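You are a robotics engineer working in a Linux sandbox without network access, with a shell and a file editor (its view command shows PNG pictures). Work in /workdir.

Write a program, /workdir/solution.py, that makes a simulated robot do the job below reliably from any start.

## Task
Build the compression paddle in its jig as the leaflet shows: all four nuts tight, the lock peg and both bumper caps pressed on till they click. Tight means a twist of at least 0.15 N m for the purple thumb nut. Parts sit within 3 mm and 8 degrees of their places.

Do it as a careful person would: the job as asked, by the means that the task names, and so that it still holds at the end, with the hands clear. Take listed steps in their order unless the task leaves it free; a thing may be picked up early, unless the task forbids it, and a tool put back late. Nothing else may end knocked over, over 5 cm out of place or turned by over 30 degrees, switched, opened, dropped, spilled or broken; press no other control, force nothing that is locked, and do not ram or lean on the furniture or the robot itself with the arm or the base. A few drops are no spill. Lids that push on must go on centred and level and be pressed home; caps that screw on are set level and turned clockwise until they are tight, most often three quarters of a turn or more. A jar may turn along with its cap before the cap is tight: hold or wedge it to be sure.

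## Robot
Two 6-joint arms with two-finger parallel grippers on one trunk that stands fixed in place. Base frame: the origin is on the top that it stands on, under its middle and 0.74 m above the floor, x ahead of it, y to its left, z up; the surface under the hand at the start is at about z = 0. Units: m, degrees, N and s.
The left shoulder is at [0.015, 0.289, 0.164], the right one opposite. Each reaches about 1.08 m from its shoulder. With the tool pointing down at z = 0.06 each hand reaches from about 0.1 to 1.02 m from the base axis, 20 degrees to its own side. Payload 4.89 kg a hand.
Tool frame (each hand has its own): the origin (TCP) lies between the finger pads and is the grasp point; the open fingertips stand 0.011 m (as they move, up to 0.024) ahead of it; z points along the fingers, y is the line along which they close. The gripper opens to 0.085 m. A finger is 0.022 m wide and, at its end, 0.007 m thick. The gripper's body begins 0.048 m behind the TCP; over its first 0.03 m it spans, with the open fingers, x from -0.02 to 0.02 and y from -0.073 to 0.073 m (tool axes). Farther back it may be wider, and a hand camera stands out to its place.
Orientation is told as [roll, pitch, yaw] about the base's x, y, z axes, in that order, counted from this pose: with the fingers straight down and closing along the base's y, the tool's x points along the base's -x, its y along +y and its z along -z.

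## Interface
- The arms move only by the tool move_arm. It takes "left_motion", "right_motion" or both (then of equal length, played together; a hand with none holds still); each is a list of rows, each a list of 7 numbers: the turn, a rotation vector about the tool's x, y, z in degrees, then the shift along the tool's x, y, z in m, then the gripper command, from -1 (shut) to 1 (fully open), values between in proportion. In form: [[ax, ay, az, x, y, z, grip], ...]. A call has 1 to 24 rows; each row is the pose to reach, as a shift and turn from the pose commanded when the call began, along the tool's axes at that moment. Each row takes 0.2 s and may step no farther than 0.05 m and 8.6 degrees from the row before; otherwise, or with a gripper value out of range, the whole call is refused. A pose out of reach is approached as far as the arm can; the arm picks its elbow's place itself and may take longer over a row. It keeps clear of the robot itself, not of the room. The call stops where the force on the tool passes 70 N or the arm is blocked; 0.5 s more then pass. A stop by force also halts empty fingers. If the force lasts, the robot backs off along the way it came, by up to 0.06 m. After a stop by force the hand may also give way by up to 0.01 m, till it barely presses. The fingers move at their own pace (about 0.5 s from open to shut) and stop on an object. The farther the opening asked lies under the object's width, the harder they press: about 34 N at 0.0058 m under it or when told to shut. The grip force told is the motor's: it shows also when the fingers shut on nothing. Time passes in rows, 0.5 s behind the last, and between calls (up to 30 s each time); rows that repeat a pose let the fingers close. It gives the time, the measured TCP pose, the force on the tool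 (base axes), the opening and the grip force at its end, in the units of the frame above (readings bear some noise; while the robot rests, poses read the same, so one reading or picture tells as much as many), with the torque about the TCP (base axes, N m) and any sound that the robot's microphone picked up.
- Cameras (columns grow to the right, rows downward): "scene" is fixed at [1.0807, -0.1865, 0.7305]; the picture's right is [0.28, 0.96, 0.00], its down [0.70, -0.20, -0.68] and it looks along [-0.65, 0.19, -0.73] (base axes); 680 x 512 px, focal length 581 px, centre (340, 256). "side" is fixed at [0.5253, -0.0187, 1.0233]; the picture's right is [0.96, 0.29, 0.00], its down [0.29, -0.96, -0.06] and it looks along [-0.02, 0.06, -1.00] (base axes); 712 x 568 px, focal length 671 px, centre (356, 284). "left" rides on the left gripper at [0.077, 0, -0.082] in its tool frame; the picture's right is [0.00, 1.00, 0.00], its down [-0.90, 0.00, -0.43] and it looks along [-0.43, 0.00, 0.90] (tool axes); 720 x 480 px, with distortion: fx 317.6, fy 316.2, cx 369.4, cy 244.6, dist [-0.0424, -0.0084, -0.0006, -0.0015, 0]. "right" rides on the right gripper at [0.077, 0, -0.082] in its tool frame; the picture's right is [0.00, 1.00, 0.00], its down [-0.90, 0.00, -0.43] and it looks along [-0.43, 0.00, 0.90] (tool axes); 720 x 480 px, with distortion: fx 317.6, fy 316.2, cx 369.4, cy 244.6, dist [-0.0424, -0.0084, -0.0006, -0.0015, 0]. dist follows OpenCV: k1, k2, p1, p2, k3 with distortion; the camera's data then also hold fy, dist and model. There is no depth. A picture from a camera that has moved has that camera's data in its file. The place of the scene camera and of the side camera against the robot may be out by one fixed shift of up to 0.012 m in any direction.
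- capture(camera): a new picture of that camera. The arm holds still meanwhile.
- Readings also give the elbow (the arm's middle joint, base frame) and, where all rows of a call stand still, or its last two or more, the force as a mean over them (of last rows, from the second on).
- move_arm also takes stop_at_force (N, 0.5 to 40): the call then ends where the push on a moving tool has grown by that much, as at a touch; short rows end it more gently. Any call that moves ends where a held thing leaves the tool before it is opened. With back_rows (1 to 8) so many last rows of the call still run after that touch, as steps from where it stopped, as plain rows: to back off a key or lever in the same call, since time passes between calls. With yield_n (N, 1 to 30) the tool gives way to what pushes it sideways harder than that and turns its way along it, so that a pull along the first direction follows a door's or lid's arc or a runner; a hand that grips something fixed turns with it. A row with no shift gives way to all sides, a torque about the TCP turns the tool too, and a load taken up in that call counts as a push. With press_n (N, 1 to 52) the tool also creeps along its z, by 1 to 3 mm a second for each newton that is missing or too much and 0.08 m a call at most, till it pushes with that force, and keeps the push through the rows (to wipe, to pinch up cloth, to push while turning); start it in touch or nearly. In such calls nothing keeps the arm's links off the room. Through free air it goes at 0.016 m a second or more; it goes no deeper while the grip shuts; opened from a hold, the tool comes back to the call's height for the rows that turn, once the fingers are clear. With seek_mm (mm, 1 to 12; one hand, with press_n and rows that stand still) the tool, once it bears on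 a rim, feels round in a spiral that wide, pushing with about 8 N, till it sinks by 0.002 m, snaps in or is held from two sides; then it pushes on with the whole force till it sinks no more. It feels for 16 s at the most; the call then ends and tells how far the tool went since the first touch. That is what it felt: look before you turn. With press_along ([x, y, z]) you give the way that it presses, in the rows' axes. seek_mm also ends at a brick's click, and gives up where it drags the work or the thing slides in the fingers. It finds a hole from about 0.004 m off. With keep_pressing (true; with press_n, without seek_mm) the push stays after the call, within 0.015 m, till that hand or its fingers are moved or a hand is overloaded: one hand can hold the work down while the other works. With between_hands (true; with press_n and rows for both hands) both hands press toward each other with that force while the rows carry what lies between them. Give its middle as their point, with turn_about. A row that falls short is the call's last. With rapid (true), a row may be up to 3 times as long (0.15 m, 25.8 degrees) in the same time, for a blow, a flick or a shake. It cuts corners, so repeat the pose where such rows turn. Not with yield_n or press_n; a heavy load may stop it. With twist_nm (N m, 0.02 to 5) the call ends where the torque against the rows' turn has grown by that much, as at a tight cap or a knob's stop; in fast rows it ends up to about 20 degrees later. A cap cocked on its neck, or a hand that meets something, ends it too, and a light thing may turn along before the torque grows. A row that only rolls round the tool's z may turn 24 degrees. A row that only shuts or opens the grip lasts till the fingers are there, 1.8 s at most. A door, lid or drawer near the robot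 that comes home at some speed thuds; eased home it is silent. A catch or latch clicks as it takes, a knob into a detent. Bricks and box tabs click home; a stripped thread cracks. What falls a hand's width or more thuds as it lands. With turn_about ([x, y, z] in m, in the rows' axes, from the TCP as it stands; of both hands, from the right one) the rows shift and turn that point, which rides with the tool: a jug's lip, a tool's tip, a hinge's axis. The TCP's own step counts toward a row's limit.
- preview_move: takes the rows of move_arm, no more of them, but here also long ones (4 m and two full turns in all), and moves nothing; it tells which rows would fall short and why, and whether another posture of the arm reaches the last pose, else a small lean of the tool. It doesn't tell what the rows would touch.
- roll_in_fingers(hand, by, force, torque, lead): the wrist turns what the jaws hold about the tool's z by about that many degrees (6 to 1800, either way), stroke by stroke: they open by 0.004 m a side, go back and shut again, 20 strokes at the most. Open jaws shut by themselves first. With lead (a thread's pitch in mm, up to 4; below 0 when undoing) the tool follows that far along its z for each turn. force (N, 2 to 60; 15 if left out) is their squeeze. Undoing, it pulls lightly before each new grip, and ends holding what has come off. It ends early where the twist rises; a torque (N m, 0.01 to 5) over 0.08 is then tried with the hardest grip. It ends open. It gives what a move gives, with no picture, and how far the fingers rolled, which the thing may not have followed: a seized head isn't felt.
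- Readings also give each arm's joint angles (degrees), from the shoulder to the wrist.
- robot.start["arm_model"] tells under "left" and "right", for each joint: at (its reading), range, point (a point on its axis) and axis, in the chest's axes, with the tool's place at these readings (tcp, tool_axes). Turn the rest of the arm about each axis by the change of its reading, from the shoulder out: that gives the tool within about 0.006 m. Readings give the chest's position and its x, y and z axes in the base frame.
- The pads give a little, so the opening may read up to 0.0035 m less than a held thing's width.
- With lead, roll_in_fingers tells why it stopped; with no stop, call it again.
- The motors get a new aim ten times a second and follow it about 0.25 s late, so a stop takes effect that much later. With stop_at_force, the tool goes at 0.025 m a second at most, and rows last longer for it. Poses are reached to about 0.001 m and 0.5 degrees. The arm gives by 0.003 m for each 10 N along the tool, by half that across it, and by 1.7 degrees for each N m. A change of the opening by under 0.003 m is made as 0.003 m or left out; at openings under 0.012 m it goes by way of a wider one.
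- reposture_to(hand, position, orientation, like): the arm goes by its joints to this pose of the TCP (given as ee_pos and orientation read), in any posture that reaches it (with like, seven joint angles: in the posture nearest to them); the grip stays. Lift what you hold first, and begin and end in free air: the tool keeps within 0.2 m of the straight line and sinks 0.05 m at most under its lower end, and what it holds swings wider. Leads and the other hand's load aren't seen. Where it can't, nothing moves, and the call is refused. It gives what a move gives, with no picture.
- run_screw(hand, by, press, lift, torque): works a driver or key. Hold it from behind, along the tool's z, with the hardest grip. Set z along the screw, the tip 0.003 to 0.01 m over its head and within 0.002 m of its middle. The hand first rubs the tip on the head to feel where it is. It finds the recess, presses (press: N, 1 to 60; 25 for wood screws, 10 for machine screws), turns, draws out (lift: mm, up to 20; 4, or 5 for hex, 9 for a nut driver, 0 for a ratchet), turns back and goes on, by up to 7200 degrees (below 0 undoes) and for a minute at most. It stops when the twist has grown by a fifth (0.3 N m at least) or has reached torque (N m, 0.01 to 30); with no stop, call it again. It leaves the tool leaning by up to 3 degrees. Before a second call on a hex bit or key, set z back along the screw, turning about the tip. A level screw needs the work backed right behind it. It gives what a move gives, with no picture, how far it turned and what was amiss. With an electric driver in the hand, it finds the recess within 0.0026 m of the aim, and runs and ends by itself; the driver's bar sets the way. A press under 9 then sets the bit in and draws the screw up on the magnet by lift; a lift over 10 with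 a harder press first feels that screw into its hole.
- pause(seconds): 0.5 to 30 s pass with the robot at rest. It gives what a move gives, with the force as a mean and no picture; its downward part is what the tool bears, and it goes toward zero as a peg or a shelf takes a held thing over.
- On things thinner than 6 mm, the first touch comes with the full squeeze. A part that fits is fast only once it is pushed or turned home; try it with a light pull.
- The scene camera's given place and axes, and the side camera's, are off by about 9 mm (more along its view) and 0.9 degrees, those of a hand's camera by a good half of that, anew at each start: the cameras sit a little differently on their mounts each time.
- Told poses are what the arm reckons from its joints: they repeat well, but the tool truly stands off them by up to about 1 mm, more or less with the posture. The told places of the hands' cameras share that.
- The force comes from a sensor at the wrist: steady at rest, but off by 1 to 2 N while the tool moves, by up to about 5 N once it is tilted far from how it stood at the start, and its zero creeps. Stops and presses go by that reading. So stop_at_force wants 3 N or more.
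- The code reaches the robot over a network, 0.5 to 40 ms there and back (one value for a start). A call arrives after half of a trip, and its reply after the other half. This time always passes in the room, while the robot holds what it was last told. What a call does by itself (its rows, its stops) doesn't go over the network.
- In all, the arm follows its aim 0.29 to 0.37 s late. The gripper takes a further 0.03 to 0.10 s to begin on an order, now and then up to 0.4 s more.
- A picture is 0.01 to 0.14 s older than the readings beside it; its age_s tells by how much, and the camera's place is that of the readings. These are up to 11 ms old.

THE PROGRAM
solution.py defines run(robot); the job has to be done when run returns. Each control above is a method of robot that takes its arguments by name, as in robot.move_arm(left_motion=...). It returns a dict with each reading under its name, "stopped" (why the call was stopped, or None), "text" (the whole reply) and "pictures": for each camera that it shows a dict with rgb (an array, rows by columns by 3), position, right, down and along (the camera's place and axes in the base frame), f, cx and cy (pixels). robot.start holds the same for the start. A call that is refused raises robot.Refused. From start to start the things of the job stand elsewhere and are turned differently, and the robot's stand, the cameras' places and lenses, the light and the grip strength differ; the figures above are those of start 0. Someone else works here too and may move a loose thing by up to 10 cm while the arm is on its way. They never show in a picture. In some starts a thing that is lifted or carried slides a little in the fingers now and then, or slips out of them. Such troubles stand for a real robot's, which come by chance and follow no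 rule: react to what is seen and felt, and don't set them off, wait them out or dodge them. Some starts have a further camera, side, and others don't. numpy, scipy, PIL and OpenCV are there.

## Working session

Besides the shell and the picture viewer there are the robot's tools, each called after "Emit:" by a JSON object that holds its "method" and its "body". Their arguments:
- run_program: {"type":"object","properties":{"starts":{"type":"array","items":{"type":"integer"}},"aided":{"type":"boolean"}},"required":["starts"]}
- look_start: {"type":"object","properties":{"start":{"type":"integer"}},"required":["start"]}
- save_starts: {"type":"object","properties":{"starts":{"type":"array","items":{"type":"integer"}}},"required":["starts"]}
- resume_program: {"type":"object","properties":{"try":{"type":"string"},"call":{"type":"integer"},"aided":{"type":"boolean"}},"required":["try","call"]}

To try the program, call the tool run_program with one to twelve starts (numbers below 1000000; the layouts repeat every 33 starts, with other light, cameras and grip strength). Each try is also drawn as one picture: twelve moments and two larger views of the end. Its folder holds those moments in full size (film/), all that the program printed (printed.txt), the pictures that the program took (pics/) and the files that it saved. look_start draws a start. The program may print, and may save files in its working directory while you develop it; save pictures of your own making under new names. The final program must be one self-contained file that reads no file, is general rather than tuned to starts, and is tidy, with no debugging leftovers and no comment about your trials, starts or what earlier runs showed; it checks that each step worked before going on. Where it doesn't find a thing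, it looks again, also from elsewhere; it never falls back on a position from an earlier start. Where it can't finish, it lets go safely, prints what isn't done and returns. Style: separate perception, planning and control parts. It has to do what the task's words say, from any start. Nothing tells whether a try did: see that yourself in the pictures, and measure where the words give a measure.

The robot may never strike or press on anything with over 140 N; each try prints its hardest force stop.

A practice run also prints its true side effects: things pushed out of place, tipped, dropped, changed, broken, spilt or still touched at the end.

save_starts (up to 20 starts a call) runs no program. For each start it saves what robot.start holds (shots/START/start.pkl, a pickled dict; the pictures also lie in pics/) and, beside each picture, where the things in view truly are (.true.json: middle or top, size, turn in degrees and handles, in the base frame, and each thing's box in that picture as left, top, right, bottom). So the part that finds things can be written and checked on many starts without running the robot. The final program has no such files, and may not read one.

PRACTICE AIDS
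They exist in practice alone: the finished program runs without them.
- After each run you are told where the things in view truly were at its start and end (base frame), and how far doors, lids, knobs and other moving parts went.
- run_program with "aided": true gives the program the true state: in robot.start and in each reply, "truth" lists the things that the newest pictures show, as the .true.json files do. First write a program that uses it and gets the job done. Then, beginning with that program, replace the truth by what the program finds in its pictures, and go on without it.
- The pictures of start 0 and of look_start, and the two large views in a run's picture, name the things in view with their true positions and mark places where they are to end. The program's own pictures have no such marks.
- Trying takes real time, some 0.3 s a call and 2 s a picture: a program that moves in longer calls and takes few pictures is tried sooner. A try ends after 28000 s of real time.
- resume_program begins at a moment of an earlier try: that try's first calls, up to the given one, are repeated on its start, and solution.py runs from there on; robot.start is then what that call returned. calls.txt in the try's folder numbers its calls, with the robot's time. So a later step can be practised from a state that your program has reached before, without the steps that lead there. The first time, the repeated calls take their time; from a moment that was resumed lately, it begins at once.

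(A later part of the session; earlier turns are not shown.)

```bash
cd /workdir; ls; ls src dev; wc -l src/*
```

```text
dev
pics
runs
shots
solution.py
src
start0
dev:
base.py
cam.py
colstat.py
dims.pkl
dims.py
e1.py
e2.py
e3.py
e4.py
e5.py
e6.py
e7.py
e8.py
lib.py
m.png
m2.png
mont.py
ortho.py
reach.py
reach2.py
t_detect.py
t_survey.py
tab.py
x.sh
xlib.py

src:
0_head.py
a_geometry.py
b_shapes.py
bb_colour.py
c_view.py
d_parts.py
e_fit.py
f_bench.py
g_arm.py
h_control.py
   13 src/0_head.py
   81 src/a_geometry.py
  176 src/b_shapes.py
   55 src/bb_colour.py
  156 src/c_view.py
  134 src/d_parts.py
  128 src/e_fit.py
  180 src/f_bench.py
  103 src/g_arm.py
   65 src/h_control.py
 1091 total
```

```bash
cd /workdir; cat src/0_head.py src/a_geometry.py src/b_shapes.py src/bb_colour.py
```

```text
"""Builds the compression paddle in its jig, in the order of the leaflet.

Perception finds things in the hand cameras' pictures and keeps a model of the bench. Planning chooses grasps and
routes that keep the whole arm clear of that model. Control moves one hand. The job ties them together and checks
each step before it goes on.
"""
from functools import cached_property
from itertools import product

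import cv2
import numpy as np
from scipy import ndimage
from scipy.spatial.transform import Rotation

# ---------------------------------------------------------------------------
# Geometry
# ---------------------------------------------------------------------------
MM = 0.001
X_AXIS, Y_AXIS, UP = np.eye(3)
FINGERS_DOWN = np.diag([-1.0, 1.0, -1.0])
SIDES = (-1, 1)


def unit(v):
    v = np.asarray(v, float)
    return v / np.linalg.norm(v, axis=-1, keepdims=True)


def wrap(degrees):
    return (degrees + 180.0) % 360.0 - 180.0


def heading(degrees):
    return np.array([np.cos(np.radians(degrees)), np.sin(np.radians(degrees)), 0.0])


def bearing(v):
    return float(np.degrees(np.arctan2(v[1], v[0])))


def turn(axis, degrees):
    return Rotation.from_rotvec(np.asarray(axis, float) * np.radians(degrees)).as_matrix()


def flat_distance(a, b):
    return float(np.hypot(a[0] - b[0], a[1] - b[1]))


class Pose:
    """A rigid placement: axes R (columns) and origin p."""

    def __init__(self, p=(0, 0, 0), R=None):
        self.p = np.array(p, float)
        self.R = np.eye(3) if R is None else np.array(R, float)

    @staticmethod
    def level(p, yaw=0.0):
        return Pose(p, turn(UP, yaw))

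    def __matmul__(self, other):
        return Pose(self.at(other.p), self.R @ other.R)

    def at(self, points):
        return np.asarray(points, float) @ self.R.T + self.p

    def local(self, points):
        return (np.asarray(points, float) - self.p) @ self.R

    def inverse(self):
        return Pose(-self.p @ self.R, self.R.T)

    def shifted(self, shift):
        return Pose(self.p + shift, self.R)

    def raised(self, height):
        return self.shifted(UP * height)

    def at_height(self, z):
        return Pose([self.p[0], self.p[1], z], self.R)

    def nudged(self, step):
        """Shift by step[:3] and turn by step[3:] (radians) about the origin, in the outer axes."""
        return Pose(self.p + step[:3], Rotation.from_rotvec(step[3:]).as_matrix() @ self.R)

    def angle_to(self, other):
        return float(np.degrees(Rotation.from_matrix(self.R.T @ other.R).magnitude()))

    @property
    def yaw(self):
        return bearing(self.R[:, 0])

    @property
    def tilt(self):
        return float(np.degrees(np.arccos(np.clip(self.R[2, 2], -1, 1))))


# ---------------------------------------------------------------------------
# Shapes: solids with sampled edges, to be matched against pictures
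# ---------------------------------------------------------------------------
class Edges:
    """Points on edges, with the edge's direction, the two faces that meet there, and the way out of face A."""
    FIELDS = ("point", "along", "face_a", "face_b", "out")

    def __init__(self, point, along, face_a, face_b, out):
        self.point = np.atleast_2d(np.asarray(point, float))
        self.along, self.face_a, self.face_b, self.out = (
            np.broadcast_to(v, self.point.shape) for v in (along, face_a, face_b, out))

    @staticmethod
    def join(items):
        return Edges(*(np.concatenate([getattr(e, f) for e in items]) for f in Edges.FIELDS))

    def __getitem__(self, chosen):
        return Edges(*(getattr(self, f)[chosen] for f in Edges.FIELDS))


def spaced(length, spacing):
    count = max(2, int(length / spacing + 0.37))
    return (np.arange(count) + 0.5) / count


def straight_edge(a, b, face_a, face_b, spacing, trim):
    a, b = np.asarray(a, float), np.asarray(b, float)
    length = np.linalg.norm(b - a)
    trim = min(trim, 0.3 * length)
    s = trim + spaced(length - 2 * trim, spacing) * (length - 2 * trim)
    return Edges(a + np.outer(s, unit(b - a)), unit(b - a), face_a, face_b, face_b)


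def round_edge(x, y, z, radius, face_z, spacing, bore=False):
    angle = 2 * np.pi * spaced(2 * np.pi * radius, spacing)
    radial = np.c_[np.cos(angle), np.sin(angle), 0 * angle]
    side = -radial if bore else radial
    return Edges(radial * radius + [x, y, z], np.cross(UP, radial), UP * face_z, side, side)


def slab_span(origin, direction, low, high):
    with np.errstate(divide="ignore", invalid="ignore"):
        a, b = (low - origin) / direction, (high - origin) / direction
    return np.minimum(a, b), np.maximum(a, b)


class Box:
    """Sizes in mm. `edges` is "top" (round the top face), "skyline" (those of them on the outline), "all" or "none"."""

    def __init__(self, x, y, z, edges="all", spacing=2.0, trim=1.0):
        self.low, self.high = (np.array(v, float) * MM for v in zip(sorted(x), sorted(y), sorted(z)))
        self.mode, self.spacing, self.trim = edges, spacing * MM, trim * MM

    def edges(self, eye):
        if self.mode == "none":
            return []
        (x0, y0, z0), (x1, y1, z1) = self.low, self.high
        corners = [(x0, y0), (x1, y0), (x1, y1), (x0, y1)]
        sides = [-Y_AXIS, X_AXIS, Y_AXIS, -X_AXIS]
        found = []
        for i, (a, b) in enumerate(zip(corners, corners[1:] + corners[:1])):
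            if self.mode != "skyline" or sides[i] @ (eye - (*a, z1)) < 0:
                found.append(straight_edge((*a, z1), (*b, z1), UP, sides[i], self.spacing, self.trim))
            if self.mode == "all":
                found.append(straight_edge((*a, z0), (*b, z0), sides[i], -UP, self.spacing, self.trim))
                for one, two in ((sides[i], sides[i - 1]), (sides[i - 1], sides[i])):
                    if one @ (eye - (*a, z0)) > 0 >= two @ (eye - (*a, z0)):
                        found.append(straight_edge((*a, z0), (*a, z1), one, two, self.spacing, self.trim))
        return found

    def blocks(self, start, direction, margin):
        near, far = slab_span(start, direction, self.low - margin, self.high + margin)
        return np.maximum(np.nanmax(near, axis=1), 0) < np.minimum(np.nanmin(far, axis=1), 1)

    def corners(self):
        return np.array(list(product(*zip(self.low, self.high))))

    def skin(self, spacing):
        counts = np.ceil((self.high - self.low) / spacing).astype(int) + 1
        points = np.array(list(product(*map(np.linspace, self.low, self.high, counts))))
        return points[np.any((points == self.low) | (points == self.high), axis=1)]


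class Cylinder:
    """Upright in its part's frame; sizes in mm. `edges` is "top", "sides", "all" or "none"."""

    def __init__(self, x, y, radius, z, edges="all", spacing=1.0):
        self.centre, self.radius, self.z = np.array([x, y]) * MM, radius * MM, np.array(z) * MM
        self.mode, self.spacing = edges, spacing * MM

    def edges(self, eye):
        found = []
        if self.mode in ("top", "all"):
            found.append(round_edge(*self.centre, self.z[1], self.radius, 1, self.spacing))
        if self.mode == "all":
            foot = round_edge(*self.centre, self.z[0], self.radius, -1, self.spacing)
            found.append(Edges(foot.point, foot.along, foot.face_b, foot.face_a, -UP))
        offset = eye[:2] - self.centre
        reach = np.linalg.norm(offset)
        if self.mode in ("sides", "all") and reach > 1.5 * self.radius:
            for sign in (-1, 1):
                radial = heading(bearing(offset) + sign * np.degrees(np.arccos(self.radius / reach)))
                base = np.r_[self.centre, 0] + radial * self.radius
                line = straight_edge(base + UP * self.z[0], base + UP * self.z[1], unit(np.r_[offset, 0]), radial,
                                     self.spacing, 0.5 * MM)
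                found.append(Edges(line.point, line.along, line.face_a, -line.face_a, radial))
        return found

    def blocks(self, start, direction, margin):
        o, d = start[:, :2] - self.centre, direction[:, :2]
        a = np.maximum((d * d).sum(1), 1e-12)
        b = (o * d).sum(1)
        square = b * b - a * ((o * o).sum(1) - (self.radius + margin) ** 2)
        root = np.sqrt(np.maximum(square, 0))
        near, far = slab_span(start[:, 2], direction[:, 2], self.z[0] - margin, self.z[1] + margin)
        near, far = np.maximum(near, (-b - root) / a), np.minimum(far, (-b + root) / a)
        return (square > 0) & (np.maximum(near, 0) < np.minimum(far, 1))

    def corners(self):
        return np.concatenate([round_edge(*self.centre, z, self.radius, 1, self.radius / 4).point for z in self.z])

    def skin(self, spacing):
        heights = np.linspace(*self.z, int(np.ceil((self.z[1] - self.z[0]) / spacing)) + 1)
        rings = [(z, self.radius) for z in heights] + list(product(self.z, np.arange(0, self.radius, spacing)))
        return np.concatenate([round_edge(*self.centre, z, radius, 1, spacing).point for z, radius in rings])


class Rim:
    """A circle on an upward face: the mouth of a bore, or the outer edge of a ring. Sizes in mm."""

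    def __init__(self, x, y, radius, z, bore=True, spacing=1.0):
        self.circle = round_edge(x * MM, y * MM, z * MM, radius * MM, 1, spacing * MM, bore)

    def edges(self, eye):
        return [self.circle]


class Shape:
    """A thing's solids and rims, each with the name of its colour."""

    def __init__(self, *pieces, spacing=4.0):
        self.pieces, self.spacing = pieces, spacing * MM
        self.solids = [piece for _, piece in pieces if not isinstance(piece, Rim)]

    @cached_property
    def skin(self):
        return np.concatenate([solid.skin(self.spacing) for solid in self.solids])

    @cached_property
    def corners(self):
        return np.concatenate([solid.corners() for solid in self.solids])

    def hides(self, points, eye, margin=0.0, skip=None):
        hidden = np.zeros(len(points), bool)
        for solid in self.solids:
            if solid is not skip:
                hidden |= solid.blocks(points, eye - points, margin)
        return hidden

    def visible_edges(self, eye):
        """The edges seen from `eye` (in the part's frame), and the colour on the face A side of each point."""
        found, colours = [Edges(np.zeros((0, 3)), UP, UP, UP, UP)], []
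        for colour, solid in self.pieces:
            items = solid.edges(eye)
            if not items:
                continue
            edges = Edges.join(items)
            sight = unit(eye - edges.point)
            edges = edges[(edges.face_a * sight).sum(1) > 0.08]
            start = edges.point + 0.8 * MM * unit(eye - edges.point)
            edges = edges[~self.hides(start, eye, 0.2 * MM, skip=solid)]
            found.append(edges)
            colours += [colour] * len(edges.point)
        return Edges.join(found), np.array(colours)


# ---------------------------------------------------------------------------
# Perception: colours, balanced on the green table top
# ---------------------------------------------------------------------------
TABLE_RGB = np.array([125.0, 152.0, 138.0])
LUMA = np.array([0.299, 0.587, 0.114])
HUES = {  # middle hue, half width, least saturation
    "orange": (22, 11, 0.50),
    "red": (358, 12, 0.52),
    "yellow": (49, 12, 0.48),
    "teal": (176, 14, 0.42),
    "purple": (312, 36, 0.24),
    "blue": (216, 15, 0.33),
}


def ramp(value, zero, one):
    return np.clip((value - zero) / (one - zero), 0, 1)


def table_gain(pictures):
    """The factors for red, green and blue that give the table its standard colour."""
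    pixels = np.concatenate([rgb[::6, ::6].reshape(-1, 3) for rgb in pictures]).astype(float)
    red, green, blue = pixels.T
    chosen = (green > 1.08 * red) & (green > blue) & (red > 0.62 * green) & (green > 50)
    return TABLE_RGB / np.median(pixels[chosen], axis=0) if chosen.sum() > 100 else np.ones(3)


def membership(colour, rgb):
    """How much, from 0 to 1, each pixel has the named colour."""
    hsv = cv2.cvtColor(np.ascontiguousarray(rgb, np.float32).reshape(1, -1, 3), cv2.COLOR_RGB2HSV)
    hue, saturation, value = np.moveaxis(hsv.reshape(rgb.shape), -1, 0)
    if colour in HUES:
        middle, width, least = HUES[colour]
        return (ramp(np.abs(wrap(hue - middle)), width + 4, width - 2) * ramp(saturation, least - 0.08, least + 0.06)
                * ramp(value, 12, 24))
    green = ramp((rgb[..., 1] - 0.5 * (rgb[..., 0] + rgb[..., 2])) / (value + 10), 0.05, 0.10)
    if colour == "table":
        return green * ramp(saturation, 0.42, 0.32) * ramp(value, 35, 55)
    neutral = ramp(saturation, 0.34, 0.22) * (1 - green)
    if colour == "dark":
        return neutral * ramp(value, 135, 105)
    return neutral * ramp(value, 35, 60)


def edge_belief(colour, inner, outer):
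    """How much the colours on both sides of a step look like the end of a face of this colour."""
    inside = membership(colour, inner)
    fall = (inner - outer) @ LUMA
    if colour == "dark":
        return inside * ramp(fall, -5, -25)
    if colour == "grey":
        return inside * np.maximum(ramp(fall, -2, 12), 0.4 * ramp(np.abs(fall), 4, 20))
    return inside * np.maximum(1 - membership("grey" if colour == "paper" else colour, outer), 0.35 * ramp(fall, 3, 12))
```

```bash
cd /workdir; cat src/c_view.py src/d_parts.py
```

```text
# ---------------------------------------------------------------------------
# Perception: pictures of a hand camera
# ---------------------------------------------------------------------------
def fingertip_reach(opening):
    """How far the fingertips stand ahead of the tool's origin."""
    return float(np.interp(opening, [0.0, 0.02, 0.04, 0.06, 0.085], [0.024, 0.024, 0.0225, 0.0188, 0.011]))


def gripper(opening):
    """The gripper's body and fingers in the tool's frame."""
    gap, ahead = opening / MM / 2, fingertip_reach(opening) / MM
    boxes = [Box((-20, 20), (-58 - gap / 2.8, 58 + gap / 2.8), (-80, -48)), Box((-38, 38), (-42, 42), (-140, -74))]
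    for side in SIDES:
        boxes += [Box((-11, 11), (side * gap, side * (gap + 7.5)), (ahead - 38, ahead)),
                  Box((-14, 14), (side * (gap + 4), side * (gap + 16)), (ahead - 40, ahead - 15)),
                  Box((-20, 20), (side * (gap - 1), side * (gap + 32)), (-56, ahead - 37))]
    return Shape(*(("black", box) for box in boxes))


class Lens:
    """A hand camera's place on its tool and its colour balance; both are measured during the job."""
    NOMINAL = Pose([0.077, 0, -0.082], np.c_[Y_AXIS, unit([-0.9026, 0, -0.4305]), unit([-0.4305, 0, 0.9026])])

    def __init__(self):
        self.mount, self.gain, self.calibrated = self.NOMINAL, np.ones(3), False


class View:
    """One picture, with the pose of the tool and the opening of its fingers."""

    def __init__(self, picture, tool, opening, lens):
        self.raw, self.tool, self.opening, self.lens = picture["rgb"], tool, opening, lens
        self.focal = np.array([picture["f"], picture.get("fy", picture["f"])])
        self.centre = np.array([picture["cx"], picture["cy"]])
        self.dist = np.asarray(picture.get("dist", np.zeros(5)), float)

    @property
    def camera(self):
        return self.tool @ self.lens.mount

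    def distort(self, x, y):
        k1, k2, p1, p2, k3 = self.dist
        r2 = np.minimum(x * x + y * y, 2.6)
        radial = 1 + r2 * (k1 + r2 * (k2 + r2 * k3))
        return (x * radial + 2 * p1 * x * y + p2 * (r2 + 2 * x * x),
                y * radial + 2 * p2 * x * y + p1 * (r2 + 2 * y * y))

    def project(self, points, camera=None):
        q = (camera or self.camera).local(points)
        depth = np.maximum(q[..., 2], 0.01)
        return np.stack(self.distort(q[..., 0] / depth, q[..., 1] / depth), -1) * self.focal + self.centre

    def ray(self, pixel):
        aim = (np.asarray(pixel, float) - self.centre) / self.focal
        xy = aim.copy()
        for _ in range(12):
            xy += aim - self.distort(*xy)
        return self.camera.R @ np.r_[xy, 1]

    def shows(self, point, border=8):
        hidden = gripper(self.opening).hides(self.tool.local([point]), self.lens.mount.p, 2 * MM)[0]
        return bool(self.contains(self.project(point), border)) and not hidden

    def contains(self, pixels, border=3):
        height, width = self.raw.shape[:2]
        return np.all((pixels > border) & (pixels < np.array([width, height]) - 1 - border), -1)

    def sample(self, pixels):
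        """The balanced colours at these pixels."""
        where = [pixels[..., 1], pixels[..., 0]]
        return np.stack([ndimage.map_coordinates(self.raw[..., c], where, float, order=1, mode="nearest")
                         for c in range(3)], -1) * self.lens.gain

    def silhouette(self, solids, pose):
        """The mask of the pixels that these solids cover."""
        mask = np.zeros(self.raw.shape[:2], np.uint8)
        for solid in solids:
            pixels = np.clip(self.project(pose.at(solid.corners())), -4000, 4000)
            cv2.fillConvexPoly(mask, cv2.convexHull(np.round(pixels * 16).astype(np.int32)), 1, cv2.LINE_8, 4)
        return mask

    def open_area(self, screens=()):
        """The mask of the pixels that show neither the gripper nor one of the screens (shape, pose)."""
        covered = cv2.dilate(self.silhouette(gripper(self.opening).solids, self.tool), np.ones((7, 7), np.uint8))
        for shape, pose in screens:
            covered |= self.silhouette(shape.solids, pose)
        return 1 - covered


class TopView:
    """Pictures laid onto level planes over a square of the bench, as maps of colours."""

    def __init__(self, views, centre, half, cell, screens=()):
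        self.views, self.cell, self.corner = views, cell, np.asarray(centre[:2]) - half
        steps = np.arange(int(2 * half / cell) + 1) * cell
        self.xy = np.stack(np.meshgrid(steps, steps), -1) + self.corner
        self.areas = [view.open_area(screens) for view in views]
        self.planes, self.layers = {}, {}

    def plane(self, z):
        """For each picture, the colours that it shows on the plane and how well it shows them."""
        if z not in self.planes:
            points = np.dstack([self.xy, np.full(self.xy.shape[:2], z)])
            self.planes[z] = []
            for view, area in zip(self.views, self.areas):
                pixels, sight = view.project(points).astype(np.float32), view.camera.p - points
                smooth = cv2.GaussianBlur(view.raw, (0, 0), 0.6)
                weight = (cv2.remap(area, pixels, None, cv2.INTER_NEAREST)
                          * np.maximum(sight[..., 2], 0) ** 2 / (sight ** 2).sum(-1) ** 3)
                self.planes[z].append((cv2.remap(smooth, pixels, None, cv2.INTER_LINEAR), weight.astype(np.float32)))
        return self.planes[z]

    def seen(self, z):
        return (sum(weight for _, weight in self.plane(z)) > 0).astype(np.float32)

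    def layer(self, colour, z):
        """How much each cell has the colour; "bare" is the table or a tray."""
        if colour == "bare":
            return self.layer("table", z) + self.layer("blue", z)
        if (colour, z) not in self.layers:
            total = sum(membership(colour, rgb * view.lens.gain.astype(np.float32)) * weight
                        for view, (rgb, weight) in zip(self.views, self.plane(z)))
            self.layers[colour, z] = total / (sum(weight for _, weight in self.plane(z)) + np.float32(1e-9))
        return self.layers[colour, z]

    def read(self, layer, points):
        cells = (np.atleast_2d(points)[:, :2] - self.corner) / self.cell
        return ndimage.map_coordinates(layer, [cells[:, 1], cells[:, 0]], order=1)

    def mean_over(self, layer, offsets):
        """For each cell, the layer's mean over the points at these offsets from it."""
        cells = np.round(offsets / self.cell).astype(int)
        reach = np.abs(cells).max()
        kernel = np.zeros((2 * reach + 1, 2 * reach + 1), np.float32)
        np.add.at(kernel, (cells[:, 1] + reach, cells[:, 0] + reach), 1 / len(cells))
        return cv2.filter2D(layer, -1, kernel, borderType=cv2.BORDER_CONSTANT)

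    def search(self, pattern, lift=0.0, count=6):
        """The best places of a pattern, as (score, x and y, yaw)."""
        best, best_yaw = np.zeros(self.xy.shape[:2], np.float32), np.zeros(self.xy.shape[:2])
        for yaw in pattern.yaws:
            score = 1.0
            for colour, z, points, zero, one in pattern.zones:
                mean = self.mean_over(self.layer(colour, z * MM + lift), points @ turn(UP, yaw)[:2, :2].T * MM)
                score = score * ramp(mean, zero, one)
            best_yaw[score > best] = yaw
            best = np.maximum(best, score)
        best, found = cv2.GaussianBlur(best, (0, 0), 0.7), []
        while len(found) < count and best.max() > pattern.least:
            cell = np.unravel_index(best.argmax(), best.shape)
            found.append((float(best[cell]), self.xy[cell], float(best_yaw[cell])))
            offsets = (self.xy - self.xy[cell]) @ turn(UP, best_yaw[cell])[:2, :2]
            best[np.all(np.abs(offsets) < np.array(pattern.room) * MM, -1)] = 0
        return found


# ---------------------------------------------------------------------------
# Perception: what the things look like (mm; each stands on z = 0 of its own frame)
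# ---------------------------------------------------------------------------
class Pattern:
    """A thing's look from above.

    Each zone is (colour, height, points, share that scores 0, share that scores 1); the zones' scores multiply.
    `room` holds the half sizes within which no second one is sought, `least` the lowest score of a find.
    """

    def __init__(self, zones, yaws, room, least):
        self.zones, self.yaws, self.room, self.least = zones, yaws, room, least


def patch(x, y, step=1.0):
    return np.array(list(product(*(np.linspace(a, b, int(abs(b - a) / step) + 1) for a, b in (x, y)))))


def ring(inner, outer, y=0.0):
    points = patch((-outer, outer), (-outer, outer))
    return points[(np.hypot(*points.T) >= inner) & (np.hypot(*points.T) <= outer)] + (0, y)


def frame(x, y, width, step=1.0):
    points = patch((-x - width, x + width), (-y - width, y + width), step)
    return points[(np.abs(points[:, 0]) >= x) | (np.abs(points[:, 1]) >= y)]


def mirrored(points):
    return np.r_[points, points * (-1, 1)]


def spot(colour, radius, height):
    """The pattern of a small round part, standing or lying."""
    return Pattern([(colour, height, ring(0, 0.85 * radius), 0.1, 1.0),
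                    (colour, height, ring(max(1.5 * radius, 15), max(1.5 * radius, 15) + 5), 0.6, 0.0)],
                   [0], (1.4 * radius, 1.4 * radius), 0.25)


def on_leaflet(x, height):
    """The strip of the leaning sheet that lies at this height."""
    return patch(x, (-height * LEAFLET_SLANT - 2, -height * LEAFLET_SLANT + 2), 2.0)


JIG_FLOOR = 10 * MM
JIG = Shape(
    ("dark", Box((-95, 95), (-93, 93), (0, 8.75), "skyline", 3.0, 5.0)),
    ("orange", Rim(0, -43, 44.7, 17, bore=False, spacing=3.0)),
    ("orange", Cylinder(0, -43, 44.7, (9, 17), "none")),
    *(("orange", Box((s * 51, s * 69), y, (9, 35), "none")) for s in SIDES for y in ((-61, -55), (-31, -25))),
    *(("orange", Box((s * 50, s * 82), (30, 84), (9, 19.5), "none")) for s in SIDES), spacing=6.0)
JIG_PATTERN = Pattern([("dark", 9, patch((-85, 85), (-83, 83), 4.0), 0.2, 0.9),
                       ("bare", 9, frame(105, 103, 8, 4.0), 0.0, 1.0),
                       ("orange", 17, ring(36, 49, -43), 0.0, 0.4)], range(0, 360, 4), (90, 90), 0.2)

TRAY_FLOOR = 4 * MM
TRAY = Shape(("blue", Box((-110, 110), (-140, 140), (0, 12), "skyline", 4.0, 14.0)))
TRAY_RIM = Shape(*(("blue", Box((s * 106, s * 110), (-140, 140), (8, 12))) for s in SIDES),
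                 *(("blue", Box((-110, 110), (s * 136, s * 140), (8, 12))) for s in SIDES))
TRAY_PATTERN = Pattern([("blue", 12, frame(96, 126, 10, 2.0), 0.0, 1.0),
                        ("blue", 12, frame(114, 144, 10, 2.0), 0.8, 0.0)], range(0, 180, 3), (150, 180), 0.35)

LEAFLET_LEAN = 26.8
LEAFLET_SLANT = np.tan(np.radians(LEAFLET_LEAN))
SHEET = Shape(("paper", Box((-210, 210), (-297, 0), (-0.5, 0), "top", 5.0, 5.0)), spacing=10.0)
SHEET_ON_LEAFLET = Pose(R=turn(X_AXIS, LEAFLET_LEAN - 90))
LEAFLET_PATTERN = Pattern([("grey", 12, on_leaflet((-205, 205), 12), 0.2, 1.0),
                           ("grey", 60, on_leaflet((-205, 205), 60), 0.2, 1.0),
                           ("bare", 0, patch((-205, 205), (6, 16), 2.0), 0.0, 1.0),
                           ("table", 12, mirrored(on_leaflet((218, 240), 12)), 0.0, 1.0)],
                          range(0, 360, 3), (200, 100), 0.25)


class Kind:
    """A kind of part. `width` is what the fingers span; a kind with a `radius` is round about its z."""

    def __init__(self, name, colour, shape, patterns, width, height, radius=None, two_ended=False):
        self.name, self.colour, self.shape, self.patterns = name, colour, shape, patterns
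        self.width, self.height, self.radius = width * MM, height * MM, radius and radius * MM
        self.two_ended = two_ended


def round_kind(name, colour, radius, height, *rims, two_ended=False):
    shape = Shape((colour, Cylinder(0, 0, radius, (0, height))), *((colour, rim) for rim in rims))
    gap = max(1.5 * radius, 15)
    pattern = Pattern([(colour, 12, ring(0, 0.85 * radius), 0.1, 1.0), (colour, 12, ring(gap, gap + 5), 0.6, 0.0)],
                      [0], (gap, gap), 0.25)
    return Kind(name, colour, shape, [pattern], 2 * radius, height, radius, two_ended)


CUP = Kind("cup", "purple", Shape(
    *(("purple", Box((s * 38, s * 70.8), (-10.9, 10.9), (18, 28), spacing=1.2)) for s in SIDES),
    *(("grey", Cylinder(s * 60, 0, 3, (28, 46), "none")) for s in SIDES),
    ("grey", Cylinder(0, 0, 40, (0, 28), "none"))),
    [Pattern([("purple", 28, patch((42, 69), (-9, 9)), 0.2, 0.9), ("purple", 28, patch((-69, -42), (-9, 9)), 0.2, 0.9),
              ("purple", 28, ring(0, 32), 0.5, 0.0), ("purple", 28, mirrored(frame(16, 16, 6) + (60, 0)), 0.7, 0.1)],
             range(0, 180, 3), (90, 60), 0.2)], 80, 28)

BLOCK = Kind("block", "grey", Shape(
    ("grey", Box((-75, 75), (-20, 20), (0, 28), "top")),
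    *(("grey", Rim(s * 30, 0, 6.45, 28)) for s in SIDES),
    *(("grey", Cylinder(s * 60, 0, 3, (28, 46), "none")) for s in SIDES),
    ("grey", Cylinder(0, 0, 4, (28, 36), "none"))),
    [Pattern([("grey", 28, patch((-73, 73), (-18, 18), 2.0), 0.5, 1.0), ("grey", 28, frame(79, 24, 8, 2.0), 0.7, 0.0),
              ("bare", 14, frame(88, 33, 8, 2.0), 0.0, 0.6)], range(0, 180, 3), (90, 35), 0.2)], 40, 28)

ARM = Kind("side arm", "grey", Shape(
    ("grey", Box((-78.9, 78.9), (-9.05, 9.05), (0, 12), "top", 1.5)),
    *(("grey", Rim(x, 0, 3.7, 12, spacing=0.7)) for x in (64.75, -35.25)),
    ("grey", Cylinder(-68.75, 0, 4, (12, 20), "none"))),
    [Pattern([("grey", 12, patch((-77, 77), (-7, 7)), 0.3, 1.0), ("grey", 12, frame(82, 12, 6), 0.5, 0.0),
              ("grey", 12, patch((83, 91), (-7, 7)), 1.3, 0.0), ("grey", 12, patch((-91, -83), (-7, 7)), 1.3, 0.0),
              ("bare", 6, frame(85, 15, 6), 0.0, 0.6)], range(0, 180, 2), (100, 15), 0.15)], 18, 12, two_ended=True)

NUT = round_kind("nut", "purple", 12, 14, Rim(0, 0, 3.2, 14, spacing=0.7))
CAP = round_kind("cap", "teal", 8.45, 14, two_ended=True)
RED_PIN = round_kind("red pin", "red", 6, 24)
YELLOW_PIN = round_kind("yellow pin", "yellow", 6, 24)

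PEG_STANDING = Pattern([("grey", 28, ring(0, 7), 0.3, 1.0), ("grey", 28, ring(10, 16), 0.6, 0.0),
                        ("bare", 8, ring(14, 22), 0.0, 0.6)], [0], (20, 20), 0.3)
PEG_LYING = Pattern([("grey", 16, patch((-14, -2), (-5.5, 5.5)), 0.2, 1.0), ("grey", 16, patch((0, 13), (-2, 2)), 0.1, 1.0),
                     ("grey", 16, patch((8, 11), (-4.5, 4.5)), 0.0, 1.0),
                     ("grey", 16, np.r_[patch((1, 5), (5.5, 8)), patch((1, 5), (-8, -5.5))], 1.5, 0.0),
                     ("grey", 16, frame(17, 10, 4), 0.6, 0.0), ("bare", 8, frame(19, 13, 6), 0.0, 0.6)],
                    range(0, 360, 6), (22, 15), 0.12)
PEG = Kind("lock peg", "grey", Shape(
    ("grey", Cylinder(0, 0, 9, (0, 14.5), "none")), ("grey", Cylinder(0, 0, 5, (14.5, 21.5), "none")),
    ("grey", Cylinder(0, 0, 8, (21.5, 26.5), "top")), ("grey", Cylinder(0, 0, 5, (26.5, 30), "top", 0.6))),
    [PEG_LYING, PEG_STANDING], 18, 30, 9, two_ended=True)

KINDS = (CUP, BLOCK, ARM, NUT, CAP, RED_PIN, YELLOW_PIN, PEG)
```

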